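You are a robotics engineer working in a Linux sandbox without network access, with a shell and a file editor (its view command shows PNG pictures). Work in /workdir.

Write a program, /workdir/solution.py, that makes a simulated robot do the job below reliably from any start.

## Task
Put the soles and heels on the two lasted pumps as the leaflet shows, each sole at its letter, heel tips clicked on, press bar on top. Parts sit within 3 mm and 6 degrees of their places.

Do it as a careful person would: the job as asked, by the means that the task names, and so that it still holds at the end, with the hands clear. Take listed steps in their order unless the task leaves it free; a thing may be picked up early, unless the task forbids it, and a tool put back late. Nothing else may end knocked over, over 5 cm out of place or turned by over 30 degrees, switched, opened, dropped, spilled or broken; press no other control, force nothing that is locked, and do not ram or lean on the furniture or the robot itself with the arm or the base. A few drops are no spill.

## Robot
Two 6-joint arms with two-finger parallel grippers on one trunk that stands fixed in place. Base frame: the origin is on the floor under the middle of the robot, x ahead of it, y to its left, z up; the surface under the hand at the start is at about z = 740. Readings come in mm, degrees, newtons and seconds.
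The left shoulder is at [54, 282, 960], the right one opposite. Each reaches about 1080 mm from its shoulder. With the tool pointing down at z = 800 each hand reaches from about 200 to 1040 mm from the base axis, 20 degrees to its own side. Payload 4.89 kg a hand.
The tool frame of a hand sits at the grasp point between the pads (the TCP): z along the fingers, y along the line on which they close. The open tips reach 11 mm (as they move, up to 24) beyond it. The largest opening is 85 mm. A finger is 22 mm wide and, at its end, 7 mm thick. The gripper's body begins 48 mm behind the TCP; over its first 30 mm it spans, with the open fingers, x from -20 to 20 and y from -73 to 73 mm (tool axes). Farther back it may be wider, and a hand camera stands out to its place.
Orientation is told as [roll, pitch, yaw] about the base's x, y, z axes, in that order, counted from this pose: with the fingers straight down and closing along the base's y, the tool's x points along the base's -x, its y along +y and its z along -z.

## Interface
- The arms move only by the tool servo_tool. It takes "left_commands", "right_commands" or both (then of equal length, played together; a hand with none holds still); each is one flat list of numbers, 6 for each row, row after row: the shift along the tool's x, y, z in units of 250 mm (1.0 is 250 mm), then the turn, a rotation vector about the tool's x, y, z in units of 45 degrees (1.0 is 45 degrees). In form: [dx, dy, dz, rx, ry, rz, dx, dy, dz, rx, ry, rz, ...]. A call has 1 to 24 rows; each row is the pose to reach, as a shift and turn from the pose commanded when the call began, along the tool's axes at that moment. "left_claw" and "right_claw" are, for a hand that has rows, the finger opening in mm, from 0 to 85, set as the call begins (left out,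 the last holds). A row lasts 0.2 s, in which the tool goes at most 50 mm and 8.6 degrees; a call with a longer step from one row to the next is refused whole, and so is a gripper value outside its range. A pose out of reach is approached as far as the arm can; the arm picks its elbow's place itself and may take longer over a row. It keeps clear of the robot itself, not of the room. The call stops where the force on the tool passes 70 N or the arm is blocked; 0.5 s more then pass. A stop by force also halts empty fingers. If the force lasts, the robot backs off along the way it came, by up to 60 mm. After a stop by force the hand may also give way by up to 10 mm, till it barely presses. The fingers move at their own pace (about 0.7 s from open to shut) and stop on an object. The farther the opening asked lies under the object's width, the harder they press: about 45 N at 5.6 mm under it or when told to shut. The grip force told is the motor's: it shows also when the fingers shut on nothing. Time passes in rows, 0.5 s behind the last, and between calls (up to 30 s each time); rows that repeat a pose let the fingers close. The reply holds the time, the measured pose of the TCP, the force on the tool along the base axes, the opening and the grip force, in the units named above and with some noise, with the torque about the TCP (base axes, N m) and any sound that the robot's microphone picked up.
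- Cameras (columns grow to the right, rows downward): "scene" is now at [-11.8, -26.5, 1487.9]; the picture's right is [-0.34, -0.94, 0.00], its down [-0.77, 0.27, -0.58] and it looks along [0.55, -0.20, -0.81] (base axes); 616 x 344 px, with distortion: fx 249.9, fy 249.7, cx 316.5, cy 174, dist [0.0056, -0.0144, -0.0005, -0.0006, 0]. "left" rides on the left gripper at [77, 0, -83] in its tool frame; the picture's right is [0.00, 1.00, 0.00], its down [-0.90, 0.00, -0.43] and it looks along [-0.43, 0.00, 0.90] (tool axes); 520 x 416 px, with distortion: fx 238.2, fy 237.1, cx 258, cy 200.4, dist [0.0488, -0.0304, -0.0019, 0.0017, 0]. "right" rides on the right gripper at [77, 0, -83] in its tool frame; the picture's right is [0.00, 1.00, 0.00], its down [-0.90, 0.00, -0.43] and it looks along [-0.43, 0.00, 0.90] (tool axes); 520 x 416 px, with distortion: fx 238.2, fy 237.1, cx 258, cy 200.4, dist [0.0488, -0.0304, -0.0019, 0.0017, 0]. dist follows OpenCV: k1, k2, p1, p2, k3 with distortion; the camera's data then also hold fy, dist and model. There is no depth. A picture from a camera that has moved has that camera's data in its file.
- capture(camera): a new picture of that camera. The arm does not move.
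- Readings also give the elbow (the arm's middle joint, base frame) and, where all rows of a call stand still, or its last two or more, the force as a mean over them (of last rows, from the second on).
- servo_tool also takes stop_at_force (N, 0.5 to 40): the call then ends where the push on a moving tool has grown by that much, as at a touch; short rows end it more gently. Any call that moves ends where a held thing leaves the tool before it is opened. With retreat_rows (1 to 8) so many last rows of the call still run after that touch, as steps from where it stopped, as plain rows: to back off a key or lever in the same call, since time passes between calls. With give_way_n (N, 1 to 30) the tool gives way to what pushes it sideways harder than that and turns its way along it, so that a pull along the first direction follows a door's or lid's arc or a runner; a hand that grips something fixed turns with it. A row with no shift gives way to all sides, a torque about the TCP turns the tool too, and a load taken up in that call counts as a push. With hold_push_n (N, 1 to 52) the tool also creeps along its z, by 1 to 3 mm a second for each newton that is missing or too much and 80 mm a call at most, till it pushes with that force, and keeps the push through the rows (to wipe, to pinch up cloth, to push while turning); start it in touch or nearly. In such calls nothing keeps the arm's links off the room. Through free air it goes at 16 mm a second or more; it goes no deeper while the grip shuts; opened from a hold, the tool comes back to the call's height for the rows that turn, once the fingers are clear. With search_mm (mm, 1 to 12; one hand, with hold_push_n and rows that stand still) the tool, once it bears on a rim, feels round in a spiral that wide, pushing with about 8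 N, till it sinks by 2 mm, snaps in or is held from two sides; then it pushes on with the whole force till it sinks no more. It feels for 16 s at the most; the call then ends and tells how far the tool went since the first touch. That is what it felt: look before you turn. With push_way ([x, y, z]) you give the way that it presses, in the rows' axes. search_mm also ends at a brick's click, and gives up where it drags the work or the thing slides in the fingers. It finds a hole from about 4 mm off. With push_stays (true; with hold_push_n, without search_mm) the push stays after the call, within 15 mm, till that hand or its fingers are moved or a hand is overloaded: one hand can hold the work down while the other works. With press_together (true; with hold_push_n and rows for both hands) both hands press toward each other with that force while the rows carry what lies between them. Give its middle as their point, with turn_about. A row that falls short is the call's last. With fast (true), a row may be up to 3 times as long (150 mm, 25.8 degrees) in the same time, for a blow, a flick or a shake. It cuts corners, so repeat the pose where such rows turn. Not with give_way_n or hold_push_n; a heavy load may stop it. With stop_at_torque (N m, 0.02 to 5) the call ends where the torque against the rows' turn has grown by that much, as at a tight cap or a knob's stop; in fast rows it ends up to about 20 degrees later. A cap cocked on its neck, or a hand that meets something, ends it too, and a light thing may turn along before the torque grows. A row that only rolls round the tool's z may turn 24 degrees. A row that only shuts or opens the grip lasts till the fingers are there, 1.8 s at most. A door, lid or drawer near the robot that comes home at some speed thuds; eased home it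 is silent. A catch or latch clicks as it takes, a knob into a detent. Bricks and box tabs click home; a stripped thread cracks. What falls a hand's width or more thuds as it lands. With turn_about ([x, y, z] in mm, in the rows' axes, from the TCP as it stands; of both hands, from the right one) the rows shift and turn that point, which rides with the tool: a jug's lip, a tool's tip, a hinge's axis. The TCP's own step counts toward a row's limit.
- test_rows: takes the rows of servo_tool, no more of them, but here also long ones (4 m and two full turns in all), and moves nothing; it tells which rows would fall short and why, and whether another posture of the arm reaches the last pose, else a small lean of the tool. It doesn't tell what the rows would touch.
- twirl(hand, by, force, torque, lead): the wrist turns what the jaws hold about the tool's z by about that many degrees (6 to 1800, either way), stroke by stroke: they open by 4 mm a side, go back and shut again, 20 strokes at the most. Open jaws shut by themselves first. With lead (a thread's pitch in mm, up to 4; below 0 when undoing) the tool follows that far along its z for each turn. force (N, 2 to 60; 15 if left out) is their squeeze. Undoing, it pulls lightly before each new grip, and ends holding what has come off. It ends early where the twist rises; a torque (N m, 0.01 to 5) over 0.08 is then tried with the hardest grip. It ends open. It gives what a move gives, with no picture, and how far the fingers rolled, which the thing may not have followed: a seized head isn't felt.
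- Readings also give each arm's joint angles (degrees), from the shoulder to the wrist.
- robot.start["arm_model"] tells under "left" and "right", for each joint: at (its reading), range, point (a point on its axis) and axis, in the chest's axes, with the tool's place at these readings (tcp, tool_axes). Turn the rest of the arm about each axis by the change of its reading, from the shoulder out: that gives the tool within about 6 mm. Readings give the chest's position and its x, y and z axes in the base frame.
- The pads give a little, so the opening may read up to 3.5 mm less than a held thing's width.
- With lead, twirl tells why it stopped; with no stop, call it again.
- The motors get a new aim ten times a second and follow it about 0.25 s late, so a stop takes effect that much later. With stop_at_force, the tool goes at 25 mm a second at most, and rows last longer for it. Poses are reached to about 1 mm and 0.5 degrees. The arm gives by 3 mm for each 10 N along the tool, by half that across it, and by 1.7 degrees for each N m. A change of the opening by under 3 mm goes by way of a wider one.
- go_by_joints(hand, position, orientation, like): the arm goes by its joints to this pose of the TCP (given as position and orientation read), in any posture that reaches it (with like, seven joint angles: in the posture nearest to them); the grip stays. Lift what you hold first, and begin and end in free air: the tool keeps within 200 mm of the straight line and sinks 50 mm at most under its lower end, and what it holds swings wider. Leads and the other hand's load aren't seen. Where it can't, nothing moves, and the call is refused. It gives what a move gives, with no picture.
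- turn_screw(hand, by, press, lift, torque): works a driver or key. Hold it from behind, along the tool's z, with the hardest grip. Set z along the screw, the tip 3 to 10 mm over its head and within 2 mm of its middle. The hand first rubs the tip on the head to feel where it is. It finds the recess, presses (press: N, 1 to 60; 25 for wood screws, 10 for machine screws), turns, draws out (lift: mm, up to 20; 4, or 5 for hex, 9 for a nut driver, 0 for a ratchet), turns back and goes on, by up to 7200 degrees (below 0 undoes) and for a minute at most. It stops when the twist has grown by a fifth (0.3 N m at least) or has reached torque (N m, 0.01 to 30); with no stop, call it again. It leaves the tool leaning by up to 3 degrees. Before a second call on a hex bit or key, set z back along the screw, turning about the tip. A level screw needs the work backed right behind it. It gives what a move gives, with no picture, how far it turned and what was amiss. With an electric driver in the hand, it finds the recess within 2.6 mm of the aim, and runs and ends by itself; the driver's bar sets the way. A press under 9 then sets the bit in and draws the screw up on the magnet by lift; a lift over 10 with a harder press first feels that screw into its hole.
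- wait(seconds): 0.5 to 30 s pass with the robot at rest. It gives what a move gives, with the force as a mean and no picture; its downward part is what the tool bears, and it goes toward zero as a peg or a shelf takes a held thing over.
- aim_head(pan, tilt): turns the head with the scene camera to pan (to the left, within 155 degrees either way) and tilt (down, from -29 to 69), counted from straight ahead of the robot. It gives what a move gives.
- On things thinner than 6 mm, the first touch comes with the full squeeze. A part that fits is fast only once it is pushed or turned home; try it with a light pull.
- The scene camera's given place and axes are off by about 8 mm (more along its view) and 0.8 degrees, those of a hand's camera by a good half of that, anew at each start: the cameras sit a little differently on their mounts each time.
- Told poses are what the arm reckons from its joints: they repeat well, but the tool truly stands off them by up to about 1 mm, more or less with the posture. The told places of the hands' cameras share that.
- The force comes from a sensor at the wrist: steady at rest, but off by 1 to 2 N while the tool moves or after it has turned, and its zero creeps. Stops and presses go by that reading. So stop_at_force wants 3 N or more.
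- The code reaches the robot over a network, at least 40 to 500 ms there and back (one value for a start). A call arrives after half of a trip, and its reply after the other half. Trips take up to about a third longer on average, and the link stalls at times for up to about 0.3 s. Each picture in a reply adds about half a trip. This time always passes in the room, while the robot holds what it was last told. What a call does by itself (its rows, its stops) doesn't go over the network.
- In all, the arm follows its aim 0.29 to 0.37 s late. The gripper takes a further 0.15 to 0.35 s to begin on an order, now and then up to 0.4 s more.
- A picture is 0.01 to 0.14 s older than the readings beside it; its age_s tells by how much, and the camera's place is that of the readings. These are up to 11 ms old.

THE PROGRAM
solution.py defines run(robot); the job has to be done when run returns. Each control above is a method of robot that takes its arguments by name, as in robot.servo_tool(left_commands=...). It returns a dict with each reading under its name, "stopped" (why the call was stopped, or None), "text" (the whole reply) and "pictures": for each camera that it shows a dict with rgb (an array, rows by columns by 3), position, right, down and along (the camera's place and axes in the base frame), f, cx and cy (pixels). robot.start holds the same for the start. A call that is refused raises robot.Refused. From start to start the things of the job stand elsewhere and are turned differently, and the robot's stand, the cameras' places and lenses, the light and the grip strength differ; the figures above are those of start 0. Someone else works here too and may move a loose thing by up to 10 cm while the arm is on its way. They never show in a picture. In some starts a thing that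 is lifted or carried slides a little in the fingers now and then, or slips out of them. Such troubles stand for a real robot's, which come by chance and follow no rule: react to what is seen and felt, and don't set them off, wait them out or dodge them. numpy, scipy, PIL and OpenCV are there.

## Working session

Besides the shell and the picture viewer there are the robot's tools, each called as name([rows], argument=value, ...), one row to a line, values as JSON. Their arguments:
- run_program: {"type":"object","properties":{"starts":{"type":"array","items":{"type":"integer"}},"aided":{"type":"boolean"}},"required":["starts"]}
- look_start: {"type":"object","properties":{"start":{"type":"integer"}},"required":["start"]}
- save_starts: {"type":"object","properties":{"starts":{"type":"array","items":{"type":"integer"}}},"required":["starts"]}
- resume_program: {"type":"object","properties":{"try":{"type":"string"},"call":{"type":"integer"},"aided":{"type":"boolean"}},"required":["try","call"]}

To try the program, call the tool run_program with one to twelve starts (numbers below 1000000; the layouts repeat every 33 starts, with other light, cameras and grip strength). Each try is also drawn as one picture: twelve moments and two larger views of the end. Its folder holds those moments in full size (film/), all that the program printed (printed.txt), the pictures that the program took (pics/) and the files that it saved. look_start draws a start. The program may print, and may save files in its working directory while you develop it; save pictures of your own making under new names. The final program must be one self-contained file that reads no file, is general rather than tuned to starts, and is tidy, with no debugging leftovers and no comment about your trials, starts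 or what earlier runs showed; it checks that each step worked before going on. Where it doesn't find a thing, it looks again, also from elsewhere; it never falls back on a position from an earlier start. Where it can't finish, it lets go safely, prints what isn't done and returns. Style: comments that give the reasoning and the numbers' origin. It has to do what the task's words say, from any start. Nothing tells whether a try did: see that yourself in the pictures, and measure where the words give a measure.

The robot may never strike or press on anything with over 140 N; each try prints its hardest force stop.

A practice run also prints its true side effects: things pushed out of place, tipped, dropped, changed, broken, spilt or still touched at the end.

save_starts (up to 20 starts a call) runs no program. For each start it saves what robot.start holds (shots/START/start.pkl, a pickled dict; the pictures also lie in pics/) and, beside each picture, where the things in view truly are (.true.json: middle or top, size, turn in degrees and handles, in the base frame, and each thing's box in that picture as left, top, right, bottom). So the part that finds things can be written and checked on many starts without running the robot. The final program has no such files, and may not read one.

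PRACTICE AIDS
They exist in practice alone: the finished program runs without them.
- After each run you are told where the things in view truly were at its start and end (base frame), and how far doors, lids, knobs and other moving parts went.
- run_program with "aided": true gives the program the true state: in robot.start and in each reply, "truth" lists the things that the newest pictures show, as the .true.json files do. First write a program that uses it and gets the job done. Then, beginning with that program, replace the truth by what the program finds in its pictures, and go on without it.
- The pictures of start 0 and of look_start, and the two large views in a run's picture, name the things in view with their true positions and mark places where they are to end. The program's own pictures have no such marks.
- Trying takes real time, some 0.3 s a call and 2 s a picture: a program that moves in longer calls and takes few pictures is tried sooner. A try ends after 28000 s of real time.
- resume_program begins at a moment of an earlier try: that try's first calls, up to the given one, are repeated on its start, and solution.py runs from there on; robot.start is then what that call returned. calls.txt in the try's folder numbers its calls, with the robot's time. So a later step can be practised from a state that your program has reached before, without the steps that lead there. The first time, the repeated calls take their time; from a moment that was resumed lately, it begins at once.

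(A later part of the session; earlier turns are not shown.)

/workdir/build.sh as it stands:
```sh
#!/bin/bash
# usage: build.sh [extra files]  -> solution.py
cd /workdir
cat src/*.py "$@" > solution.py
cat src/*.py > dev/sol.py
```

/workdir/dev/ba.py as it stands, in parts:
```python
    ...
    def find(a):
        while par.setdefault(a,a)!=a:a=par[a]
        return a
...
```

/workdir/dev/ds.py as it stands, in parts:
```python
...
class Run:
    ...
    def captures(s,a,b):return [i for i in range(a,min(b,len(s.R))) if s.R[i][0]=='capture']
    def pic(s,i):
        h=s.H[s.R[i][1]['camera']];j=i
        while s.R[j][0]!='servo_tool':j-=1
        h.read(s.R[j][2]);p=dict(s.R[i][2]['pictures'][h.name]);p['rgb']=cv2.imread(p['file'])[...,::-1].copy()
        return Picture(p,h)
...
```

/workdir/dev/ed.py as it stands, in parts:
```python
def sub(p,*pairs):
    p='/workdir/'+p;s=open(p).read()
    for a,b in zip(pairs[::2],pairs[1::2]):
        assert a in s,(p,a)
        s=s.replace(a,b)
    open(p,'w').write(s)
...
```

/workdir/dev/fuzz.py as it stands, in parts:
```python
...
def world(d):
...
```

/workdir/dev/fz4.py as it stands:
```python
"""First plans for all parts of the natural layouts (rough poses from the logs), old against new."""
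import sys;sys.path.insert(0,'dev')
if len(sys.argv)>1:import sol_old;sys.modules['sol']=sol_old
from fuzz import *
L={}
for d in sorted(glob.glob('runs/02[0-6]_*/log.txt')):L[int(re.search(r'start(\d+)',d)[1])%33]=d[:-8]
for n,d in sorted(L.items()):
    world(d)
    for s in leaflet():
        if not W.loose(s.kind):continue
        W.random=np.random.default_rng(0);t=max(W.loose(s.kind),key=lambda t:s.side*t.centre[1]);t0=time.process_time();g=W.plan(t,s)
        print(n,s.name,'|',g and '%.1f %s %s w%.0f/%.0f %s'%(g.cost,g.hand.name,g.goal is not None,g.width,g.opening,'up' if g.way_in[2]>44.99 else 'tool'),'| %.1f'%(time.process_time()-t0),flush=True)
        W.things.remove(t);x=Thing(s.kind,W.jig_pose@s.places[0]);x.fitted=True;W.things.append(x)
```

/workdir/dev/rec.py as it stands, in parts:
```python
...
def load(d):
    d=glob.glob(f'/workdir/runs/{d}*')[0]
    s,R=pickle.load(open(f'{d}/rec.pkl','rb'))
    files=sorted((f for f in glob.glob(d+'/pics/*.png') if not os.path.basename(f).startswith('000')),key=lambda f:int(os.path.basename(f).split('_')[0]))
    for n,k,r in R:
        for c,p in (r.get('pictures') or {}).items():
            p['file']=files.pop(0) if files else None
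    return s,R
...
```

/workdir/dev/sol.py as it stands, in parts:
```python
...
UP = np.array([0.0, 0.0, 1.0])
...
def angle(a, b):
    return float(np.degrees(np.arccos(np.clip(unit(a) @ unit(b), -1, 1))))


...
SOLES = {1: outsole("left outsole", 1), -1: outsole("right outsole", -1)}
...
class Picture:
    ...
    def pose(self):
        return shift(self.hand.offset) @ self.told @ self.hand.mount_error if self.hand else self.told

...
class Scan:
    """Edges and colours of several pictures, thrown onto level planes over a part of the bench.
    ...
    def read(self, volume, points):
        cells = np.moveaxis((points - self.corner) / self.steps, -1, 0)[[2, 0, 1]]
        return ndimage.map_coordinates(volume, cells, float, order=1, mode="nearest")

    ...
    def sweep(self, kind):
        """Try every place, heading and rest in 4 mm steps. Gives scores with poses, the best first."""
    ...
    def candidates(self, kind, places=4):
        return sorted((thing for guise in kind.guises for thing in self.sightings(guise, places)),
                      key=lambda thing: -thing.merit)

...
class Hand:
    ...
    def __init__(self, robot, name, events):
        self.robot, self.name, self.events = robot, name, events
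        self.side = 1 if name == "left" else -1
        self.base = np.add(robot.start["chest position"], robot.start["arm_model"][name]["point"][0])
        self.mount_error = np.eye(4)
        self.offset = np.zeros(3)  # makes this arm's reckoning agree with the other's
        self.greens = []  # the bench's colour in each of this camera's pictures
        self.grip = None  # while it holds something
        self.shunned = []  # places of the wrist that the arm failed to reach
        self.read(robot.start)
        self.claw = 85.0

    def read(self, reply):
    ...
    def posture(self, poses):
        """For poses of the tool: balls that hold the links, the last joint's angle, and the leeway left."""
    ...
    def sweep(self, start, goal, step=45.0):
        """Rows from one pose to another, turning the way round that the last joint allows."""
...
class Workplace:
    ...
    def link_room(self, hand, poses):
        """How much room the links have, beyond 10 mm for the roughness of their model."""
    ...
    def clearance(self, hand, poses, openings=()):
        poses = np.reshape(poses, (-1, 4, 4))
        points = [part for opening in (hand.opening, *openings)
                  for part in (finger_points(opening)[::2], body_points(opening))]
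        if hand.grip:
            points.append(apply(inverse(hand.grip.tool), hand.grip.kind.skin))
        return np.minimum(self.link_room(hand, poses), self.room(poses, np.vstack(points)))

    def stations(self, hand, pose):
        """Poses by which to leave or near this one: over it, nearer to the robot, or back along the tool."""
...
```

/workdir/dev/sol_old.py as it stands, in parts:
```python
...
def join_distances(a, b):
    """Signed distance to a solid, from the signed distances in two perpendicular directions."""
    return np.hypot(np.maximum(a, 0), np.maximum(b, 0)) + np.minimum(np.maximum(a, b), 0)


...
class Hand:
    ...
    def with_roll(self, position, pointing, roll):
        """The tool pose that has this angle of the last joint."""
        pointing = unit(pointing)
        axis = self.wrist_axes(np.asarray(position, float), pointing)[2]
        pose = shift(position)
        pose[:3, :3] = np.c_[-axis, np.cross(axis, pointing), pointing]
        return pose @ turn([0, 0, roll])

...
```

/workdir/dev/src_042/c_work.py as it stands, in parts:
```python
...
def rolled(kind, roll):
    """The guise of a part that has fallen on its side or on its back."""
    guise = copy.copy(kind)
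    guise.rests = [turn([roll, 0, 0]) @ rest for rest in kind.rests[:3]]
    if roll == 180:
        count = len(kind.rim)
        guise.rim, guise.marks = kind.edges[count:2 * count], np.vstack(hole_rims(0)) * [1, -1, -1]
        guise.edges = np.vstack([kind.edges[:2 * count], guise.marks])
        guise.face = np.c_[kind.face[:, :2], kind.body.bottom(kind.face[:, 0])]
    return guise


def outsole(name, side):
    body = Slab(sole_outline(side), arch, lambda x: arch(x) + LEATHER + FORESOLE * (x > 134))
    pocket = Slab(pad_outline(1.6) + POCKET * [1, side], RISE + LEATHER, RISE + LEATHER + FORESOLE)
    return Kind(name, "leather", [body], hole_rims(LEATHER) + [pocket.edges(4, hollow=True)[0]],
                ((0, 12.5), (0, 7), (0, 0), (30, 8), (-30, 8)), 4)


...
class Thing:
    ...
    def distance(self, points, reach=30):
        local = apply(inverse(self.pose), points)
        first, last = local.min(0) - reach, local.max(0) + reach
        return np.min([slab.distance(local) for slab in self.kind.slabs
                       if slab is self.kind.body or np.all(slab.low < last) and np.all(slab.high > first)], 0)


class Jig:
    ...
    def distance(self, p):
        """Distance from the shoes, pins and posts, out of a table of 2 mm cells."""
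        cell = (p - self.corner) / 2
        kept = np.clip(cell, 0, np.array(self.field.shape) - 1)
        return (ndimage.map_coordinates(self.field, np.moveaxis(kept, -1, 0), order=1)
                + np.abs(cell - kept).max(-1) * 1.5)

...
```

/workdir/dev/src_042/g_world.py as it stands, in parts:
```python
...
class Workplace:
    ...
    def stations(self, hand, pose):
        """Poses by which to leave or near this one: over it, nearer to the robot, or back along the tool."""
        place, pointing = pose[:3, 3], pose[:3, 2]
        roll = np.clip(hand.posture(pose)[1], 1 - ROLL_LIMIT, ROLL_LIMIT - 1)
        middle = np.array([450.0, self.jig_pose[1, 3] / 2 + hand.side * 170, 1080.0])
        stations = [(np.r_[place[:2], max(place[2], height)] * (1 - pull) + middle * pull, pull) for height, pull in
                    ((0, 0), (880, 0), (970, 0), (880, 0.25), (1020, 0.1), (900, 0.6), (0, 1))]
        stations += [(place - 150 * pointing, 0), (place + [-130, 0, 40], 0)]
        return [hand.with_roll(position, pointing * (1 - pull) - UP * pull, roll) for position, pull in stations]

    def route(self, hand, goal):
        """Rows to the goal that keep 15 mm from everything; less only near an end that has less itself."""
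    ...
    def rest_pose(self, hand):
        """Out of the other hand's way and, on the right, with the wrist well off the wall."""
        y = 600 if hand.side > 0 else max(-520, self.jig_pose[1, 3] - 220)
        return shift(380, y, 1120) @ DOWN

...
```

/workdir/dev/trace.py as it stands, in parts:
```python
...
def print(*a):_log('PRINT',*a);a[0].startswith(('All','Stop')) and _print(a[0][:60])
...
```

```bash
cd /workdir && sed -n 75,135p src/f_arm.py; python - <<'E'
import pickle
s,R=pickle.load(open('/workdir/runs/045_start333/rec.pkl','rb'))
for i in range(83,len(R)):
    n,k,c=R[i]
    if n=='servo_tool':print(i+1,c['right_position'],c['right_orientation'],c['right_joint angles'],c['right_elbow'],c['right_wrist_force'],c['stopped'])
print(R[87][2]['text'][:700])
E
```

```text
        distance, degrees = gap(self.pose, goal)
        count = int(max(1, np.ceil(distance / step), np.ceil(degrees / twist)))
        way = inverse(self.pose) @ goal
        return [self.pose @ shift(way[:3, 3] * k / count) @ turn(rotation_vector(way) * k / count)
                for k in range(1, count + 1)]

    def wrist_axes(self, position, pointing):
        """The wrist's centre, the normal of the arm's plane, and the last but one joint's axis."""
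        wrist = position - WRIST_TO_TCP * pointing - self.base
        out = np.maximum(np.hypot(wrist[..., 0], wrist[..., 1]), WRIST_SIDE + 1)
        bearing = np.arctan2(wrist[..., 1], wrist[..., 0]) + self.side * np.arcsin(WRIST_SIDE / out)
        normal = np.stack([-np.sin(bearing), np.cos(bearing), 0 * bearing], -1)
        return wrist, normal, unit(np.cross(pointing, normal))

    def posture(self, poses):
        """For poses of the tool: balls that hold the links, the last joint's angle, and the leeway left."""
        position, pointing = poses[..., :3, 3], poses[..., :3, 2]
        wrist, normal, axis = self.wrist_axes(position, pointing)
        knuckle = wrist - WRIST_LINK * axis
        end = knuckle + self.side * 127 * normal  # of the forearm
        ahead = np.cross(normal, UP)
        out = np.sum(end * ahead, -1)
        span = np.hypot(out, end[..., 2])
        raised = np.arctan2(end[..., 2], out) + np.arccos(np.clip(
            (UPPER_ARM ** 2 + span ** 2 - FOREARM ** 2) / (2 * UPPER_ARM * span), -1, 1))
        elbow = UPPER_ARM * (np.cos(raised)[..., None] * ahead + np.sin(raised)[..., None] * UP)
        roll = np.degrees(np.arctan2(np.sum(poses[..., :3, 1] * axis, -1), -np.sum(poses[..., :3, 0] * axis, -1)))
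        # Neither stretched nor folded up, and away from the wrist's singular posture.
        leeway = np.min([805 - span, span - 215, out - 130, 2 * (ROLL_LIMIT - np.abs(roll)),
                         200 * (0.9 - np.abs(np.sum(pointing * normal, -1)))], 0)
        balls = np.stack([elbow, (elbow + end) / 2, end, knuckle, wrist, wrist + 60 * pointing,
                          wrist + 115 * pointing], -2) + self.base
        return balls, roll, leeway

    BALL_RADII = np.array([70, 45, 60, 60, 60, 44, 46.0])

    def with_roll(self, position, pointing, roll):
        """The tool pose that has this angle of the last joint."""
        pointing = unit(pointing)
        axis = self.wrist_axes(np.asarray(position, float), pointing)[2]
        pose = shift(position)
        pose[:3, :3] = np.c_[-axis, np.cross(axis, pointing), pointing]
        return pose @ turn([0, 0, roll])

    def sweep(self, start, goal, step=45.0):
        """Rows from one pose to another, turning the way round that the last joint allows."""
        rolls = self.posture(np.array([start, goal]))[1]
        count = int(max(1, gap(start, goal)[0] / step + 1, abs(rolls[1] - rolls[0]) / 10))
        while True:
            poses = [self.with_roll(start[:3, 3] * (1 - t) + goal[:3, 3] * t, start[:3, 2] * (1 - t) + goal[:3, 2] * t,
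                                    rolls[0] * (1 - t) + rolls[1] * t) for t in np.linspace(0, 1, count + 1)]
            widest = max(gap(a, b)[1] for a, b in zip(poses, poses[1:]))
            if widest < 8.3:
                return poses[1:]
            count = int(count * widest / 8.2) + 1


85 [457.6, -44.2, 857.7] [11.5, 31.2, 124.5] [41.5, 28.9, 0.0, 99.2, 110.9, 118.6, -75.4] [208.9, -279.0, 1331.9] [1.5, 0.4, -10.9] None
86 [386.5, -140.3, 812.0] [-6.0, 57.0, 177.9] [37.1, 49.9, 0.0, 149.3, 252.0, 116.5, -157.4] [315.0, -218.0, 1233.1] [1.9, -0.8, -10.8] None
88 [386.5, -140.4, 812.2] [-6.1, 57.0, 177.8] [37.1, 49.9, 0.0, 149.3, 252.0, 116.5, -157.3] [314.9, -218.0, 1234.1] [0.0, -0.1, -0.1] None
89 [386.5, -140.4, 812.2] [-6.1, 57.0, 177.8] [37.1, 49.9, 0.0, 149.3, 252.0, 116.5, -157.3] [314.9, -218.0, 1234.1] [-0.2, 0.3, 0.1] None
90 [386.5, -140.4, 812.3] [-5.2, 56.9, 179.0] [36.9, 49.7, 0.0, 149.4, 251.9, 116.1, -158.1] [315.0, -219.1, 1235.0] [0.1, 0.2, -0.3] None
91 [386.5, -140.4, 812.3] [-5.2, 56.9, 179.1] [36.9, 49.8, 0.0, 149.4, 251.9, 116.1, -158.1] [315.1, -220.0, 1235.0] [-0.1, -0.5, 0.1] None
t: 1273.1
left_position: [379.9, 599.8, 1120.2]
left_orientation: [-0.1, -0.1, -0.2]
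left_wrist_force: [-0.6, 0.1, -0.5]
left_ft_torque: [0.01, -0.09, 0.01]
left_grip_width: 85.1
left_grasp_force: 0.1
left_joint angles: [-50.8, -20.7, 0.0, 110.0, 89.3, 89.9, -51.0]
left_elbow: [-29.8, 298.9, 1357.0]
right_position: [386.5, -140.4, 812.2]
right_orientation: [-6.1, 57.0, 177.8]
right_wrist_force: [0.0, -0.1, -0.1]
right_ft_torque: [0.01, -0.02, 0.02]
right_grip_width: 70.1
right_grasp_force: 0.0
right_joint angles: [37.1, 49.9, 0.0, 149.3, 252.0, 116.5, -157.3]
right_elbow: [314.9, -218.0, 1234.1]
right hand out of reach, approached as far as the arm can: row 1 (row 1: the arm would meet the r
```

```bash
cd /workdir && cat > dev/m4.py <<'E'
import sys;sys.path.insert(0,'dev')
from fuzz import *
s,R=pickle.load(open('/workdir/runs/045_start333/rec.pkl','rb'))
for i in (85,87,88,89,90):
    t=R[i][2]['text'];print(i+1,t[t.find('right_elbow'):][:600].replace('\n',' / '))
world('runs/045_start333');h=W.right;h.read(R[89][2]);W.things=[t for t in W.things if t.kind is not SOLES[-1]]
balls,roll,lee=h.posture(h.pose);print(balls,roll,lee,W.link_room(h,h.pose[None]),W.clearance(h,h.pose))
print('trunk',np.hypot(balls[:,0],balls[:,1])-np.where(balls[:,2]<940,70,35)-h.BALL_RADII-10)
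for p in W.stations(h,h.pose):print(p[:3,3],W.clearance(h,np.array(h.sweep(h.pose,p,16))).round())
print(W.robot.start['arm_model']['right']['range'])
E
OMP_NUM_THREADS=1 timeout 200 python dev/m4.py
```

```text
86 right_elbow: [315.0, -218.0, 1233.1] / right joints allow a turn about the tool's z of: [330.0, -10.0] / chest position: [-0.0, -0.0, 960.0] / chest axes: [[1.0, 0.0, 0.0], [0.0, 1.0, 0.0], [0.0, 0.0, 1.0]] / head pan, tilt: [-17.6, 55.1]
88 right_elbow: [314.9, -218.0, 1234.1] / right hand out of reach, approached as far as the arm can: row 1 (row 1: the arm would meet the robot's body; short by 3.0 mm and 0.0 degrees) / right joints allow a turn about the tool's z of: [330.0, -10.0] / chest position: [-0.0, -0.0, 960.0] / chest axes: [[1.0, 0.0, 0.0], [0.0, 1.0, 0.0], [0.0, 0.0, 1.0]] / head pan, tilt: [-17.6, 55.1]
89 right_elbow: [314.9, -218.0, 1234.1] / right hand out of reach, approached as far as the arm can: row 2 (row 2: the arm would meet the robot's body; short by 3.0 mm and 0.0 degrees) / right joints allow a turn about the tool's z of: [330.0, -10.0] / chest position: [-0.0, -0.0, 960.0] / chest axes: [[1.0, 0.0, 0.0], [0.0, 1.0, 0.0], [0.0, 0.0, 1.0]] / head pan, tilt: [-17.6, 55.1]
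90 right_elbow: [315.0, -219.1, 1235.0] / right joints allow a turn about the tool's z of: [330.0, -10.0] / chest position: [-0.0, -0.0, 960.0] / chest axes: [[1.0, 0.0, 0.0], [0.0, 1.0, 0.0], [0.0, 0.0, 1.0]] / head pan, tilt: [-17.6, 55.1]
91 right_elbow: [315.1, -220.0, 1235.0] / left joints allow a turn about the tool's z of: [120.0, -220.0] / chest position: [-0.0, -0.0, 960.0] / chest axes: [[1.0, 0.0, 0.0], [0.0, 1.0, 0.0], [0.0, 0.0, 1.0]] / head pan, tilt: [-17.6, 55.1]
[[ 319.3 -224.9 1234.6]
 [ 265.7 -260.8 1049.5]
 [ 212.1 -296.7  864.4]
 [ 135.8 -195.2  864.4]
 [ 184.3 -158.8  943.9]
 [ 234.4 -154.2  911.3]
 [ 280.4 -150.1  881.4]] -158.02369818429446 2.7817850522834533 [54.4] [52.4]
trunk [275.6 282.3 224.8  97.8 138.2 156.6 192. ]
[ 386.5 -140.4  812.3] [52.]
[ 386.5 -140.4  880. ] [ -3.  -8. -12. -15. -17.]
[ 386.5 -140.4  970. ] [ -4.  -9. -13. -17. -19. -19. -19. -17. -14. -10.]
[ 402.4 -175.3  930. ] [ -9. -18. -25. -29. -30. -29. -24. -17.]
[ 392.9 -154.4 1026. ] [ -5. -11. -16. -20. -22. -23. -23. -21. -17. -12.  -6. 146. 148. 149.]
[ 424.6 -224.2 1008. ] [-10. -21. -28. -31. -30. -25. -17.  -5. 175. 174. 171. 171. 172. 174.]
[ 450. -280. 1080.] [-11. -22. -29. -32. -31. -25. -16.  -2. 169. 178. 177. 178. 181. 183. 187. 190. 193. 195. 197. 199.]
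[ 261.1 -151.8  893.9] [ -8. -18. -28. -37. -46. -54. -61. -68. -73. -77.]
[ 256.5 -140.4  852.3] [ -6. -15. -23. -31. -38. -44. -50. -55. -60.]
[[-170.0, 170.0], [-95.0, 112.0], [0.0, 0.0], [2.0, 164.0], [-66.0, 273.0], [-170.0, 170.0], [-175.0, 175.0]]
```

```bash
cd /workdir && cat > dev/m5.py <<'E'
import sys;sys.path.insert(0,'dev')
from fuzz import *
H={h.name:h for h in W.hands};low=[]
for f in sorted(glob.glob('runs/*/rec.pkl')):
    try:s,R=pickle.load(open(f,'rb'))
    except Exception as e:continue
    seen=0
    for i,(n,k,c) in enumerate(R):
        if n!='servo_tool':continue
        for h in W.hands:
            if h.name+'_commands' not in k:continue
            m=re.search(h.name+r' hand out of reach.*?: (the arm would[^;]*|[^;:]*);',c['text'])
            if c[h.name+'_position'][2]>1000 and not m:continue
            h.read(c);b,roll,lee=h.posture(h.pose)
            if m and 'body' in m[0]:
                if seen<2:print(f[5:-8],i,h.name,'end',b[2].round(),'kn',b[3].round(),'wr',b[4].round(),'lee %.0f'%lee)
                seen+=1
            else:
                for j in (2,3,4):
                    if b[j,0]<260 and b[j,2]<880:low.append((*b[j].round(),j))
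low=np.unique(np.array(low),axis=0);print(len(low));print(low[np.argsort(low[:,0]+low[:,2])][:40:2])
E
OMP_NUM_THREADS=1 timeout 550 python dev/m5.py
```

```text
024_start133 81 left end [197.  47. 958.] kn [ 78.   1. 958.] wr [109. -77. 903.] lee 12
024_start133 82 left end [197.  47. 958.] kn [ 78.   1. 958.] wr [109. -77. 903.] lee 12
024_start168 219 left end [191.  85. 863.] kn [ 73.  36. 863.] wr [110. -52. 892.] lee 9
031_start325 299 right end [ 266. -233.  858.] kn [ 183. -137.  858.] wr [230. -97. 937.] lee 81
031_start325 300 right end [ 266. -233.  858.] kn [ 183. -137.  858.] wr [230. -97. 937.] lee 81
031_start329 224 right end [279. -38. 861.] kn [170.  27. 861.] wr [209.  94. 923.] lee 55
031_start329 622 right end [ 259. -200.  862.] kn [ 167. -112.  862.] wr [216. -60. 930.] lee 62
031_start330 310 right end [ 204. -125.  859.] kn [ 91. -67. 859.] wr [128.   3. 921.] lee 26
031_start330 311 right end [ 204. -125.  860.] kn [ 91. -67. 860.] wr [128.   3. 921.] lee 26
031_start331 137 right end [ 324. -327.  873.] kn [ 285. -206.  873.] wr [ 380. -175.  880.] lee 1
031_start331 138 right end [ 324. -327.  873.] kn [ 285. -206.  873.] wr [ 380. -175.  880.] lee 1
036_start325 921 right end [ 363. -123.  965.] kn [276. -31. 965.] wr [ 342.   31. 1006.] lee 12
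037_start343 320 right end [545.  90. 989.] kn [454. 179. 989.] wr [524. 250. 983.] lee 15
037_start343 321 right end [546.  90. 989.] kn [454. 179. 989.] wr [524. 250. 983.] lee 15
037_start362 293 left end [275. -44. 853.] kn [160. -99. 853.] wr [ 199. -182.  894.] lee 12
037_start362 294 left end [275. -44. 853.] kn [160. -99. 853.] wr [ 199. -182.  894.] lee 12
042_start331 709 right end [ 287. -333.  899.] kn [ 246. -213.  899.] wr [ 340. -180.  901.] lee 1
042_start349 139 right end [284. -17. 860.] kn [173.  47. 860.] wr [208. 107. 932.] lee 29
042_start349 140 right end [283. -16. 859.] kn [173.  47. 859.] wr [208. 107. 931.] lee 29
042_start366 78 right end [ 213. -165.  857.] kn [106. -97. 857.] wr [148. -29. 917.] lee 18
042_start366 79 right end [ 214. -165.  856.] kn [106. -97. 856.] wr [149. -29. 916.] lee 19
042_start371 270 right end [ 628. -140. 1074.] kn [ 573.  -25. 1074.] wr [ 661.   17. 1093.] lee 10
042_start371 415 right end [ 565. -169. 1056.] kn [ 510.  -54. 1056.] wr [ 593.  -14. 1093.] lee 15
043_start324 95 right end [264.  -8. 858.] kn [151.  50. 858.] wr [188. 123. 915.] lee 38
045_start333 87 right end [ 212. -296.  864.] kn [ 136. -195.  864.] wr [ 184. -158.  943.] lee 3
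045_start333 88 right end [ 212. -296.  864.] kn [ 136. -195.  864.] wr [ 184. -158.  943.] lee 3
143
[[  73.   37.  863.    3.]
 [  91.  -69.  865.    3.]
 [  91.  -68.  866.    3.]
 [  91.   71.  867.    3.]
 [  92.   71.  868.    3.]
 [ 107.  -95.  866.    3.]
 [ 112. -146.  864.    3.]
 [ 112. -147.  865.    3.]
 [ 112. -146.  870.    3.]
 [ 124.  -72.  870.    3.]
 [ 136. -195.  863.    3.]
 [ 144.  163.  856.    3.]
 [ 144.  163.  858.    3.]
 [ 150.   51.  857.    3.]
 [ 149.   52.  859.    3.]
 [ 158.   42.  856.    3.]
 [ 154.  -86.  863.    3.]
 [ 157.  130.  865.    3.]
 [ 157.  130.  866.    3.]
 [ 158. -200.  871.    3.]]
```

```bash
cd /workdir && sed -i 's/^low=np.unique.*/low=np.unique(np.array(low),axis=0)\nfor z in range(790,860,10):\n    s=low[(low[:,2]>=z)\&(low[:,2]<z+10)];print(z,s[np.argsort(s[:,0])][:3].tolist())/; s/if seen<2:print/if 0:print/; s/b\[j,0\]<260/b[j,0]<330/' dev/m5.py && OMP_NUM_THREADS=1 timeout 550 python dev/m5.py; python - <<'E'
import pickle
s,R=pickle.load(open('/workdir/runs/042_start333/rec.pkl','rb'));print(s['arm_model']['right']['point'][:2])
E
```

```text
790 []
800 []
810 [[286.0, -11.0, 817.0, 3.0], [288.0, -54.0, 810.0, 3.0], [288.0, -54.0, 811.0, 3.0]]
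820 [[230.0, -28.0, 828.0, 3.0], [230.0, -28.0, 829.0, 3.0], [270.0, 239.0, 827.0, 3.0]]
830 [[228.0, 37.0, 838.0, 3.0], [230.0, -28.0, 832.0, 3.0], [270.0, 238.0, 833.0, 3.0]]
840 [[199.0, 213.0, 849.0, 3.0], [229.0, 35.0, 843.0, 3.0], [250.0, 329.0, 849.0, 2.0]]
850 [[143.0, 164.0, 859.0, 3.0], [144.0, 163.0, 856.0, 3.0], [144.0, 163.0, 858.0, 3.0]]
[[60.0, -420.0, 0.0], [83.4, -284.0, 0.0]]
```

View /workdir/start0/pics/000_scene.png

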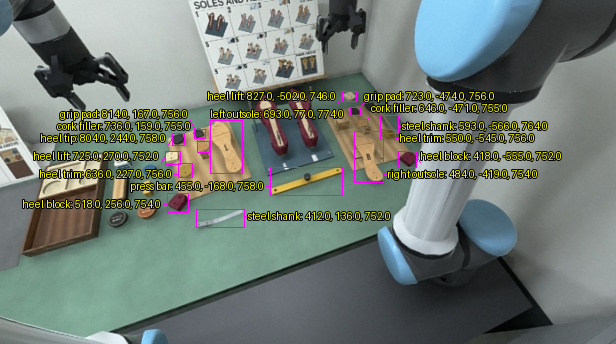

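```bash
cd /workdir && diff -r dev/src_042 src; grep -n "wider at the waist" src/*.py; grep -n -A4 "def join_distances" src/*.py
```

```text
diff -r dev/src_042/i_grip.py src/i_grip.py
28,30c28,30
<     """The same sites for a part that lies on its side."""
<     return [((frame @ shift(0, 0, height / 2) @ turn([roll, 0, 0]) @ shift(0, 0, -width / 2), height, width),
<              penalty + 1) for (frame, width, height), penalty in sites for roll in (90, -90)]
---
>     """The same sites for a part that lies or leans on its side: the pads pinch its upper 24 mm."""
>     return [((frame @ shift(0, 0, height / 2) @ turn([roll, 0, 0]) @ shift(0, 0, width / 2 - min(width, 24)),
>               height, min(width, 24)), penalty + 1) for (frame, width, height), penalty in sites for roll in (90, -90)]
41c41,42
<         return [(across(kind, x + ahead), penalty) for x, penalty in ((5, 3), (50, 0), (66, 1), (140, 4))]
---
>         sites = [(across(kind, x + ahead), penalty) for x, penalty in ((5, 3), (50, 0), (66, 1), (140, 4))]
>         return sites + by_faces(sites) * only_to_move
src/g_world.py:55:        trunk = np.hypot(balls[..., 0], balls[..., 1]) - np.where(balls[..., 2] < 940, 70, 35)  # wider at the waist
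src/b_shapes.py:5:def join_distances(a, b):
src/b_shapes.py-6-    """Signed distance to a solid, from the signed distances in two perpendicular directions."""
src/b_shapes.py-7-    return np.hypot(np.maximum(a, 0), np.maximum(b, 0)) + np.minimum(np.maximum(a, b), 0)
src/b_shapes.py-8-
src/b_shapes.py-9-
```

```bash
cd /workdir && cat dev/src_042/*.py > dev/sol_old.py && python - <<'E'
import sys;sys.path.insert(0,'dev')
from ed import *
sub('src/g_world.py','''        trunk = np.hypot(balls[..., 0], balls[..., 1]) - np.where(balls[..., 2] < 940, 70, 35)  # wider at the waist
        room = (np.min([self.distance(balls, reach=90), apart.min(-1), trunk], 0) - hand.BALL_RADII - 10).min(-1)
''','''        neck = np.hypot(balls[..., 0], balls[..., 1]) - 35
        deck = join_distances(balls[..., 0] - 170, balls[..., 2] - 798)  # the arms stand on it
        room = (np.min([self.distance(balls, reach=90), apart.min(-1), neck, deck], 0) - hand.BALL_RADII - 10).min(-1)
''','''        """Poses by which to leave or near this one: over it, nearer to the robot, or back along the tool."""
''','''        """Poses by which to leave or near this one: over it, nearer to the robot, back along the tool, or farther."""
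''','''        stations += [(place - 150 * pointing, 0), (place + [-130, 0, 40], 0)]
''','''        stations += [(place - 150 * pointing, 0), (place + [-130, 0, 40], 0), (place + [80, 0, 70], 0.3)]
''')
sub('src/c_work.py','for rest in kind.rests[:3]]','for rest in kind.rests]',
 '((0, 12.5), (0, 7), (0, 0), (30, 8), (-30, 8)), 4)','((0, 12.5), (0, 7), (0, 0), (30, 8), (-30, 8), (52, 4), (-52, 4)), 4)')
E
./build.sh
cat > dev/m6.py <<'E'
"""Can the hand always get from a low pose that it may be sent to, back to rest? (old = any argument)"""
import sys;sys.path.insert(0,'dev')
if len(sys.argv)>1:import sol_old;sys.modules['sol']=sol_old
from fuzz import *
s,R=pickle.load(open('/workdir/runs/045_start333/rec.pkl','rb'))
world('runs/045_start333');h=W.right;h.read(R[89][2])
try:print(len(W.route(h,W.rest_pose(h))))
except Setback as e:print(e)
r=np.random.default_rng(0);n=bad=0
while n<300:
    h=W.hands[r.integers(2)];a=r.uniform(0,6.3);t=np.radians(r.uniform(0,70))
    P=h.with_roll(np.r_[r.uniform(280,900),r.uniform(-650,300),r.uniform(790,860)],np.r_[np.sin(t)*np.cos(a),np.sin(t)*np.sin(a),-np.cos(t)],r.uniform(-160,160))
    if W.clearance(h,P)[0]<3 or h.posture(P)[2]>15:continue
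    n+=1;h.pose=P
    try:W.route(h,W.rest_pose(h))
    except Setback:bad+=1;print(h.name,P[:3,3],P[:3,2]*10,'lee %.0f'%h.posture(P)[2],W.clearance(h,P))
    h.pose=W.rest_pose(h)
print('stuck',bad,'of',n)
E
(OMP_NUM_THREADS=1 timeout 500 python dev/m6.py old | tail -12 > /tmp/o.txt &  OMP_NUM_THREADS=1 timeout 500 python dev/m6.py | tail -22 > /tmp/n.txt; wait); cat /tmp/o.txt; echo; cat /tmp/n.txt
```

```text
no clear way for the right hand
right [ 457.5 -130.4  844.9] [ 7.9  4.7 -4.1] lee 7 [42.9]
right [ 361.  -171.6  841.9] [ 8.7 -1.9 -4.5] lee 8 [54.2]
right [ 442.  -393.1  831.3] [ 5.3 -6.7 -5.2] lee 1 [25.1]
right [ 544.9 -422.4  828.9] [ 8.5 -1.4 -5.2] lee 1 [44.1]
right [ 570.5 -444.8  856.9] [ 8.6  1.2 -4.9] lee 8 [39.8]
right [ 533.6 -424.8  796.3] [ 7.3 -1.9 -6.5] lee 2 [10.2]
right [ 320.6 -160.3  825. ] [ 9.4 -0.3 -3.4] lee 10 [13.6]
left [317.2  43.4 828.6] [ 7.5 -5.6 -3.6] lee 12 [11.7]
stuck 8 of 300

27
stuck 0 of 300
```

```bash
cd /workdir && for p in "043_start324" "044_start325"; do cp runs/042_${p#*_}/cal.pkl runs/$p/; grep -q "^0 jig " runs/$p/log.txt || sed -i '1i 0 jig x' runs/$p/log.txt; done; cat > dev/m7.py <<'E'
import sys;sys.path.insert(0,'dev')
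if len(sys.argv)>1:import sol_old;sys.modules['sol']=sol_old
from ds import *
import time
for d,k,c,spans in (('043_start324',SOLES[1],[667,-61,769],((0,30),(42,70),(70,82))),('044_start325',SOLES[-1],[717,-320,769],((0,30),(30,57),(57,69),(69,97),(97,109),(384,391)))):
    r=Run(d);c=np.array(c,float)
    for a,b in spans:
        pics=[r.pic(i) for i in r.captures(a,b)];S=Scan(r.W,pics,c-300,c+300,[k]);t0=time.process_time();T=S.candidates(k)
        print(d,a,b,[(round(t.merit,2),round(np.linalg.norm(t.centre-c)),round(angle(t.pose[:3,2],UP))) for t in T[:3]],'%.1fs'%(time.process_time()-t0),flush=True)
E
(OMP_NUM_THREADS=1 timeout 500 python dev/m7.py old > /tmp/o.txt 2>&1 &  OMP_NUM_THREADS=1 timeout 500 python dev/m7.py > /tmp/n.txt 2>&1; wait); cat /tmp/o.txt; echo; cat /tmp/n.txt
```

```text
043_start324 0 30 [(np.float64(0.29), 10, 39), (np.float64(0.28), 13, 34), (np.float64(0.24), 21, 172)] 6.3s
043_start324 42 70 [(np.float64(0.42), 2, 52), (np.float64(0.24), 19, 178), (np.float64(0.23), 52, 169)] 5.7s
043_start324 70 82 [(np.float64(0.71), 1, 56), (np.float64(0.35), 15, 176), (np.float64(0.34), 7, 39)] 4.8s
044_start325 0 30 [(np.float64(0.31), 11, 154), (np.float64(0.25), 22, 170), (np.float64(0.24), 17, 169)] 3.8s
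044_start325 30 57 [(np.float64(0.29), 16, 163), (np.float64(0.22), 133, 35), (np.float64(0.22), 23, 167)] 3.3s
044_start325 57 69 [(np.float64(0.32), 10, 25), (np.float64(0.28), 8, 33), (np.float64(0.28), 10, 36)] 4.6s
044_start325 69 97 [(np.float64(0.25), 18, 167), (np.float64(0.24), 18, 168), (np.float64(0.22), 22, 166)] 3.9s
044_start325 97 109 [(np.float64(0.37), 12, 18), (np.float64(0.36), 6, 166), (np.float64(0.34), 11, 34)] 5.5s
044_start325 384 391 [(np.float64(0.25), 13, 168), (np.float64(0.2), 19, 163), (np.float64(0.19), 11, 31)] 4.2s

043_start324 0 30 [(np.float64(0.64), 1, 57), (np.float64(0.33), 13, 57), (np.float64(0.32), 19, 119)] 7.1s
043_start324 42 70 [(np.float64(0.84), 1, 57), (np.float64(0.75), 1, 57), (np.float64(0.27), 30, 136)] 7.5s
043_start324 70 82 [(np.float64(0.73), 1, 56), (np.float64(0.31), 15, 132), (np.float64(0.31), 133, 133)] 7.1s
044_start325 0 30 [(np.float64(0.42), 5, 133), (np.float64(0.36), 13, 135), (np.float64(0.34), 11, 134)] 6.1s
044_start325 30 57 [(np.float64(0.84), 1, 132), (np.float64(0.4), 12, 134), (np.float64(0.3), 15, 136)] 5.5s
044_start325 57 69 [(np.float64(0.32), 10, 25), (np.float64(0.28), 8, 33), (np.float64(0.28), 10, 36)] 6.5s
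044_start325 69 97 [(np.float64(0.86), 1, 132), (np.float64(0.49), 15, 134), (np.float64(0.47), 4, 133)] 5.6s
044_start325 97 109 [(np.float64(0.37), 12, 18), (np.float64(0.34), 11, 34), (np.float64(0.32), 11, 38)] 6.5s
044_start325 384 391 [(np.float64(0.25), 180, 133), (np.float64(0.24), 11, 136), (np.float64(0.2), 23, 49)] 5.9s
```

```bash
cd /workdir && cat > dev/m8.py <<'E'
"""Outsoles in the first survey of each layout, with the current sources, against what the run logged."""
import sys;sys.path.insert(0,'dev')
from ds import *
L={}
for d in sorted(glob.glob('runs/02[0-6]_*/log.txt')+glob.glob('runs/037_*/log.txt')):
    if os.path.exists(d[:-7]+'rec.pkl') and os.path.isdir(d[:-7]+'pics'):L[int(re.search(r'start(\d+)',d)[1])%33]=d[5:-8]
for n,d in sorted(L.items())[int(sys.argv[1])::2]:
    r=Run(d);a=int(next(l for l in r.log if ' jig ' in l).split()[0]);l=next(l for l in r.log if ' survey ' in l);b=int(l.split()[0]);W=r.W
    S=Scan(W,[r.pic(i) for i in r.captures(a,b)],W.jig_pose[:2,3]-[390,490],W.jig_pose[:2,3]+[420,640],list(SOLES.values()));o=[]
    for k in SOLES.values():
        m=re.search(k.name+r' ([\d.]+)\((\S+) (\S+) (\S+)\)h(\S+) t(\d+)',l);t=S.candidates(k)[0]
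        o.append('%s->%.2f d%.0f t%s->%.0f'%(m[1],t.merit,np.linalg.norm(t.centre-np.float64(m.groups()[1:4])),m[6],angle(t.pose[:3,2],UP)) if m else 'none %.2f'%t.merit)
    print(n,d,*o,sep=' | ',flush=True)
E
(OMP_NUM_THREADS=1 timeout 1500 python dev/m8.py 0 > /tmp/a0.txt 2>&1; OMP_NUM_THREADS=1 timeout 2000 python dev/fz4.py old > /tmp/fo.txt 2>&1) &
(OMP_NUM_THREADS=1 timeout 1500 python dev/m8.py 1 > /tmp/a1.txt 2>&1; OMP_NUM_THREADS=1 timeout 2000 python dev/fz4.py > /tmp/fn.txt 2>&1) &
wait; cat /tmp/a0.txt /tmp/a1.txt; wc -l /tmp/fo.txt /tmp/fn.txt; diff <(cut -d'|' -f1,2 /tmp/fo.txt) <(cut -d'|' -f1,2 /tmp/fn.txt)
```

```text
Still running in the background as job /tmp/bash_jobs.1000/1315ba8f31e1 (pid 5222).
```

```bash
cat /tmp/bash_jobs.1000/1315ba8f31e1/stdout | cut -c1-130
```

```text
1 | 025_start199 | 0.76->0.76 d1 t0->0 | 0.78->0.78 d0 t17->17
3 | 024_start168 | 0.76->0.76 d1 t0->0 | 0.79->0.79 d0 t0->0
5 | 023_start170 | 0.75->0.75 d1 t0->0 | 0.77->0.77 d1 t0->0
7 | 023_start172 | 0.74->0.74 d1 t16->16 | 0.88->0.88 d1 t0->0
9 | 025_start207 | 0.76->0.76 d1 t16->16 | 0.85->0.85 d0 t2->2
11 | 037_start341 | 0.75->0.75 d0 t1->1 | 0.69->0.69 d1 t0->0
13 | 037_start343 | 0.75->0.75 d0 t1->1 | 0.70->0.70 d0 t16->16
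15 | 026_start213 | 0.75->0.75 d0 t0->0 | 0.74->0.74 d1 t0->0
17 | 023_start182 | 0.87->0.87 d0 t0->0 | 0.69->0.69 d1 t0->0
19 | 037_start349 | 0.70->0.70 d0 t1->1 | 0.81->0.81 d1 t0->0
21 | 037_start351 | 0.69->0.69 d0 t1->1 | 0.81->0.81 d1 t11->11
23 | 037_start353 | 0.78->0.78 d0 t2->2 | 0.76->0.76 d0 t13->13
25 | 026_start223 | 0.81->0.81 d1 t11->11 | 0.89->0.89 d1 t1->1
27 | 026_start225 | 0.76->0.76 d1 t0->0 | 0.76->0.76 d1 t0->0
29 | 023_start194 | 0.75->0.75 d1 t1->1 | 0.75->0.75 d0 t13->13
31 | 026_start229 | 0.76->0.76 d0 t0->0 | 0.80->0.80 d1 t19->19
2 | 037_start365 | 0.80->0.80 d0 t9->9 | 0.80->0.80 d0 t5->5
4 | 025_start202 | 0.73->0.73 d1 t0->0 | 0.66->0.66 d0 t0->0
6 | 025_start204 | 0.75->0.75 d1 t1->1 | 0.77->0.77 d0 t0->0
8 | 023_start173 | 0.80->0.80 d1 t0->0 | 0.72->0.72 d0 t1->1
10 | 037_start340 | 0.76->0.76 d1 t1->1 | 0.77->0.77 d1 t0->0
12 | 037_start342 | 0.74->0.74 d0 t0->0 | 0.75->0.75 d0 t14->14
14 | 037_start344 | 0.79->0.79 d0 t23->23 | 0.84->0.84 d1 t0->0
16 | 037_start346 | 0.77->0.77 d0 t14->14 | 0.87->0.87 d0 t0->0
18 | 026_start216 | 0.77->0.77 d1 t15->15 | 0.80->0.80 d1 t11->11
20 | 037_start350 | 0.64->0.64 d1 t38->38 | 0.74->0.74 d1 t9->9
22 | 026_start220 | 0.76->0.76 d0 t1->1 | 0.84->0.84 d0 t0->0
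24 | 026_start222 | 0.76->0.76 d1 t11->11 | 0.76->0.76 d1 t0->0
26 | 026_start224 | 0.67->0.67 d0 t11->11 | 0.81->0.81 d0 t0->0
28 | 026_start226 | 0.71->0.71 d1 t19->19 | 0.77->0.77 d0 t0->0
30 | 026_start228 | 0.72->0.72 d0 t0->0 | 0.79->0.79 d0 t9->9
32 | 037_start362 | 0.69->0.69 d1 t12->12 | 0.79->0.79 d1 t0->0
  542 /tmp/fo.txt
  542 /tmp/fn.txt
 1084 total
```

```bash
cd /workdir && ./build.sh && cp solution.py dev/clean_046.py && rm -rf dev/src_046 && cp -r src dev/src_046 && awk 'length>120' solution.py | wc -l && python -m pyflakes solution.py 2>&1 | head; grep -n -i "dev \|truth\|pickle\|open(" solution.py; wc -l solution.py
```

```text
0
python3.13: No module named pyflakes
2185 solution.py
```

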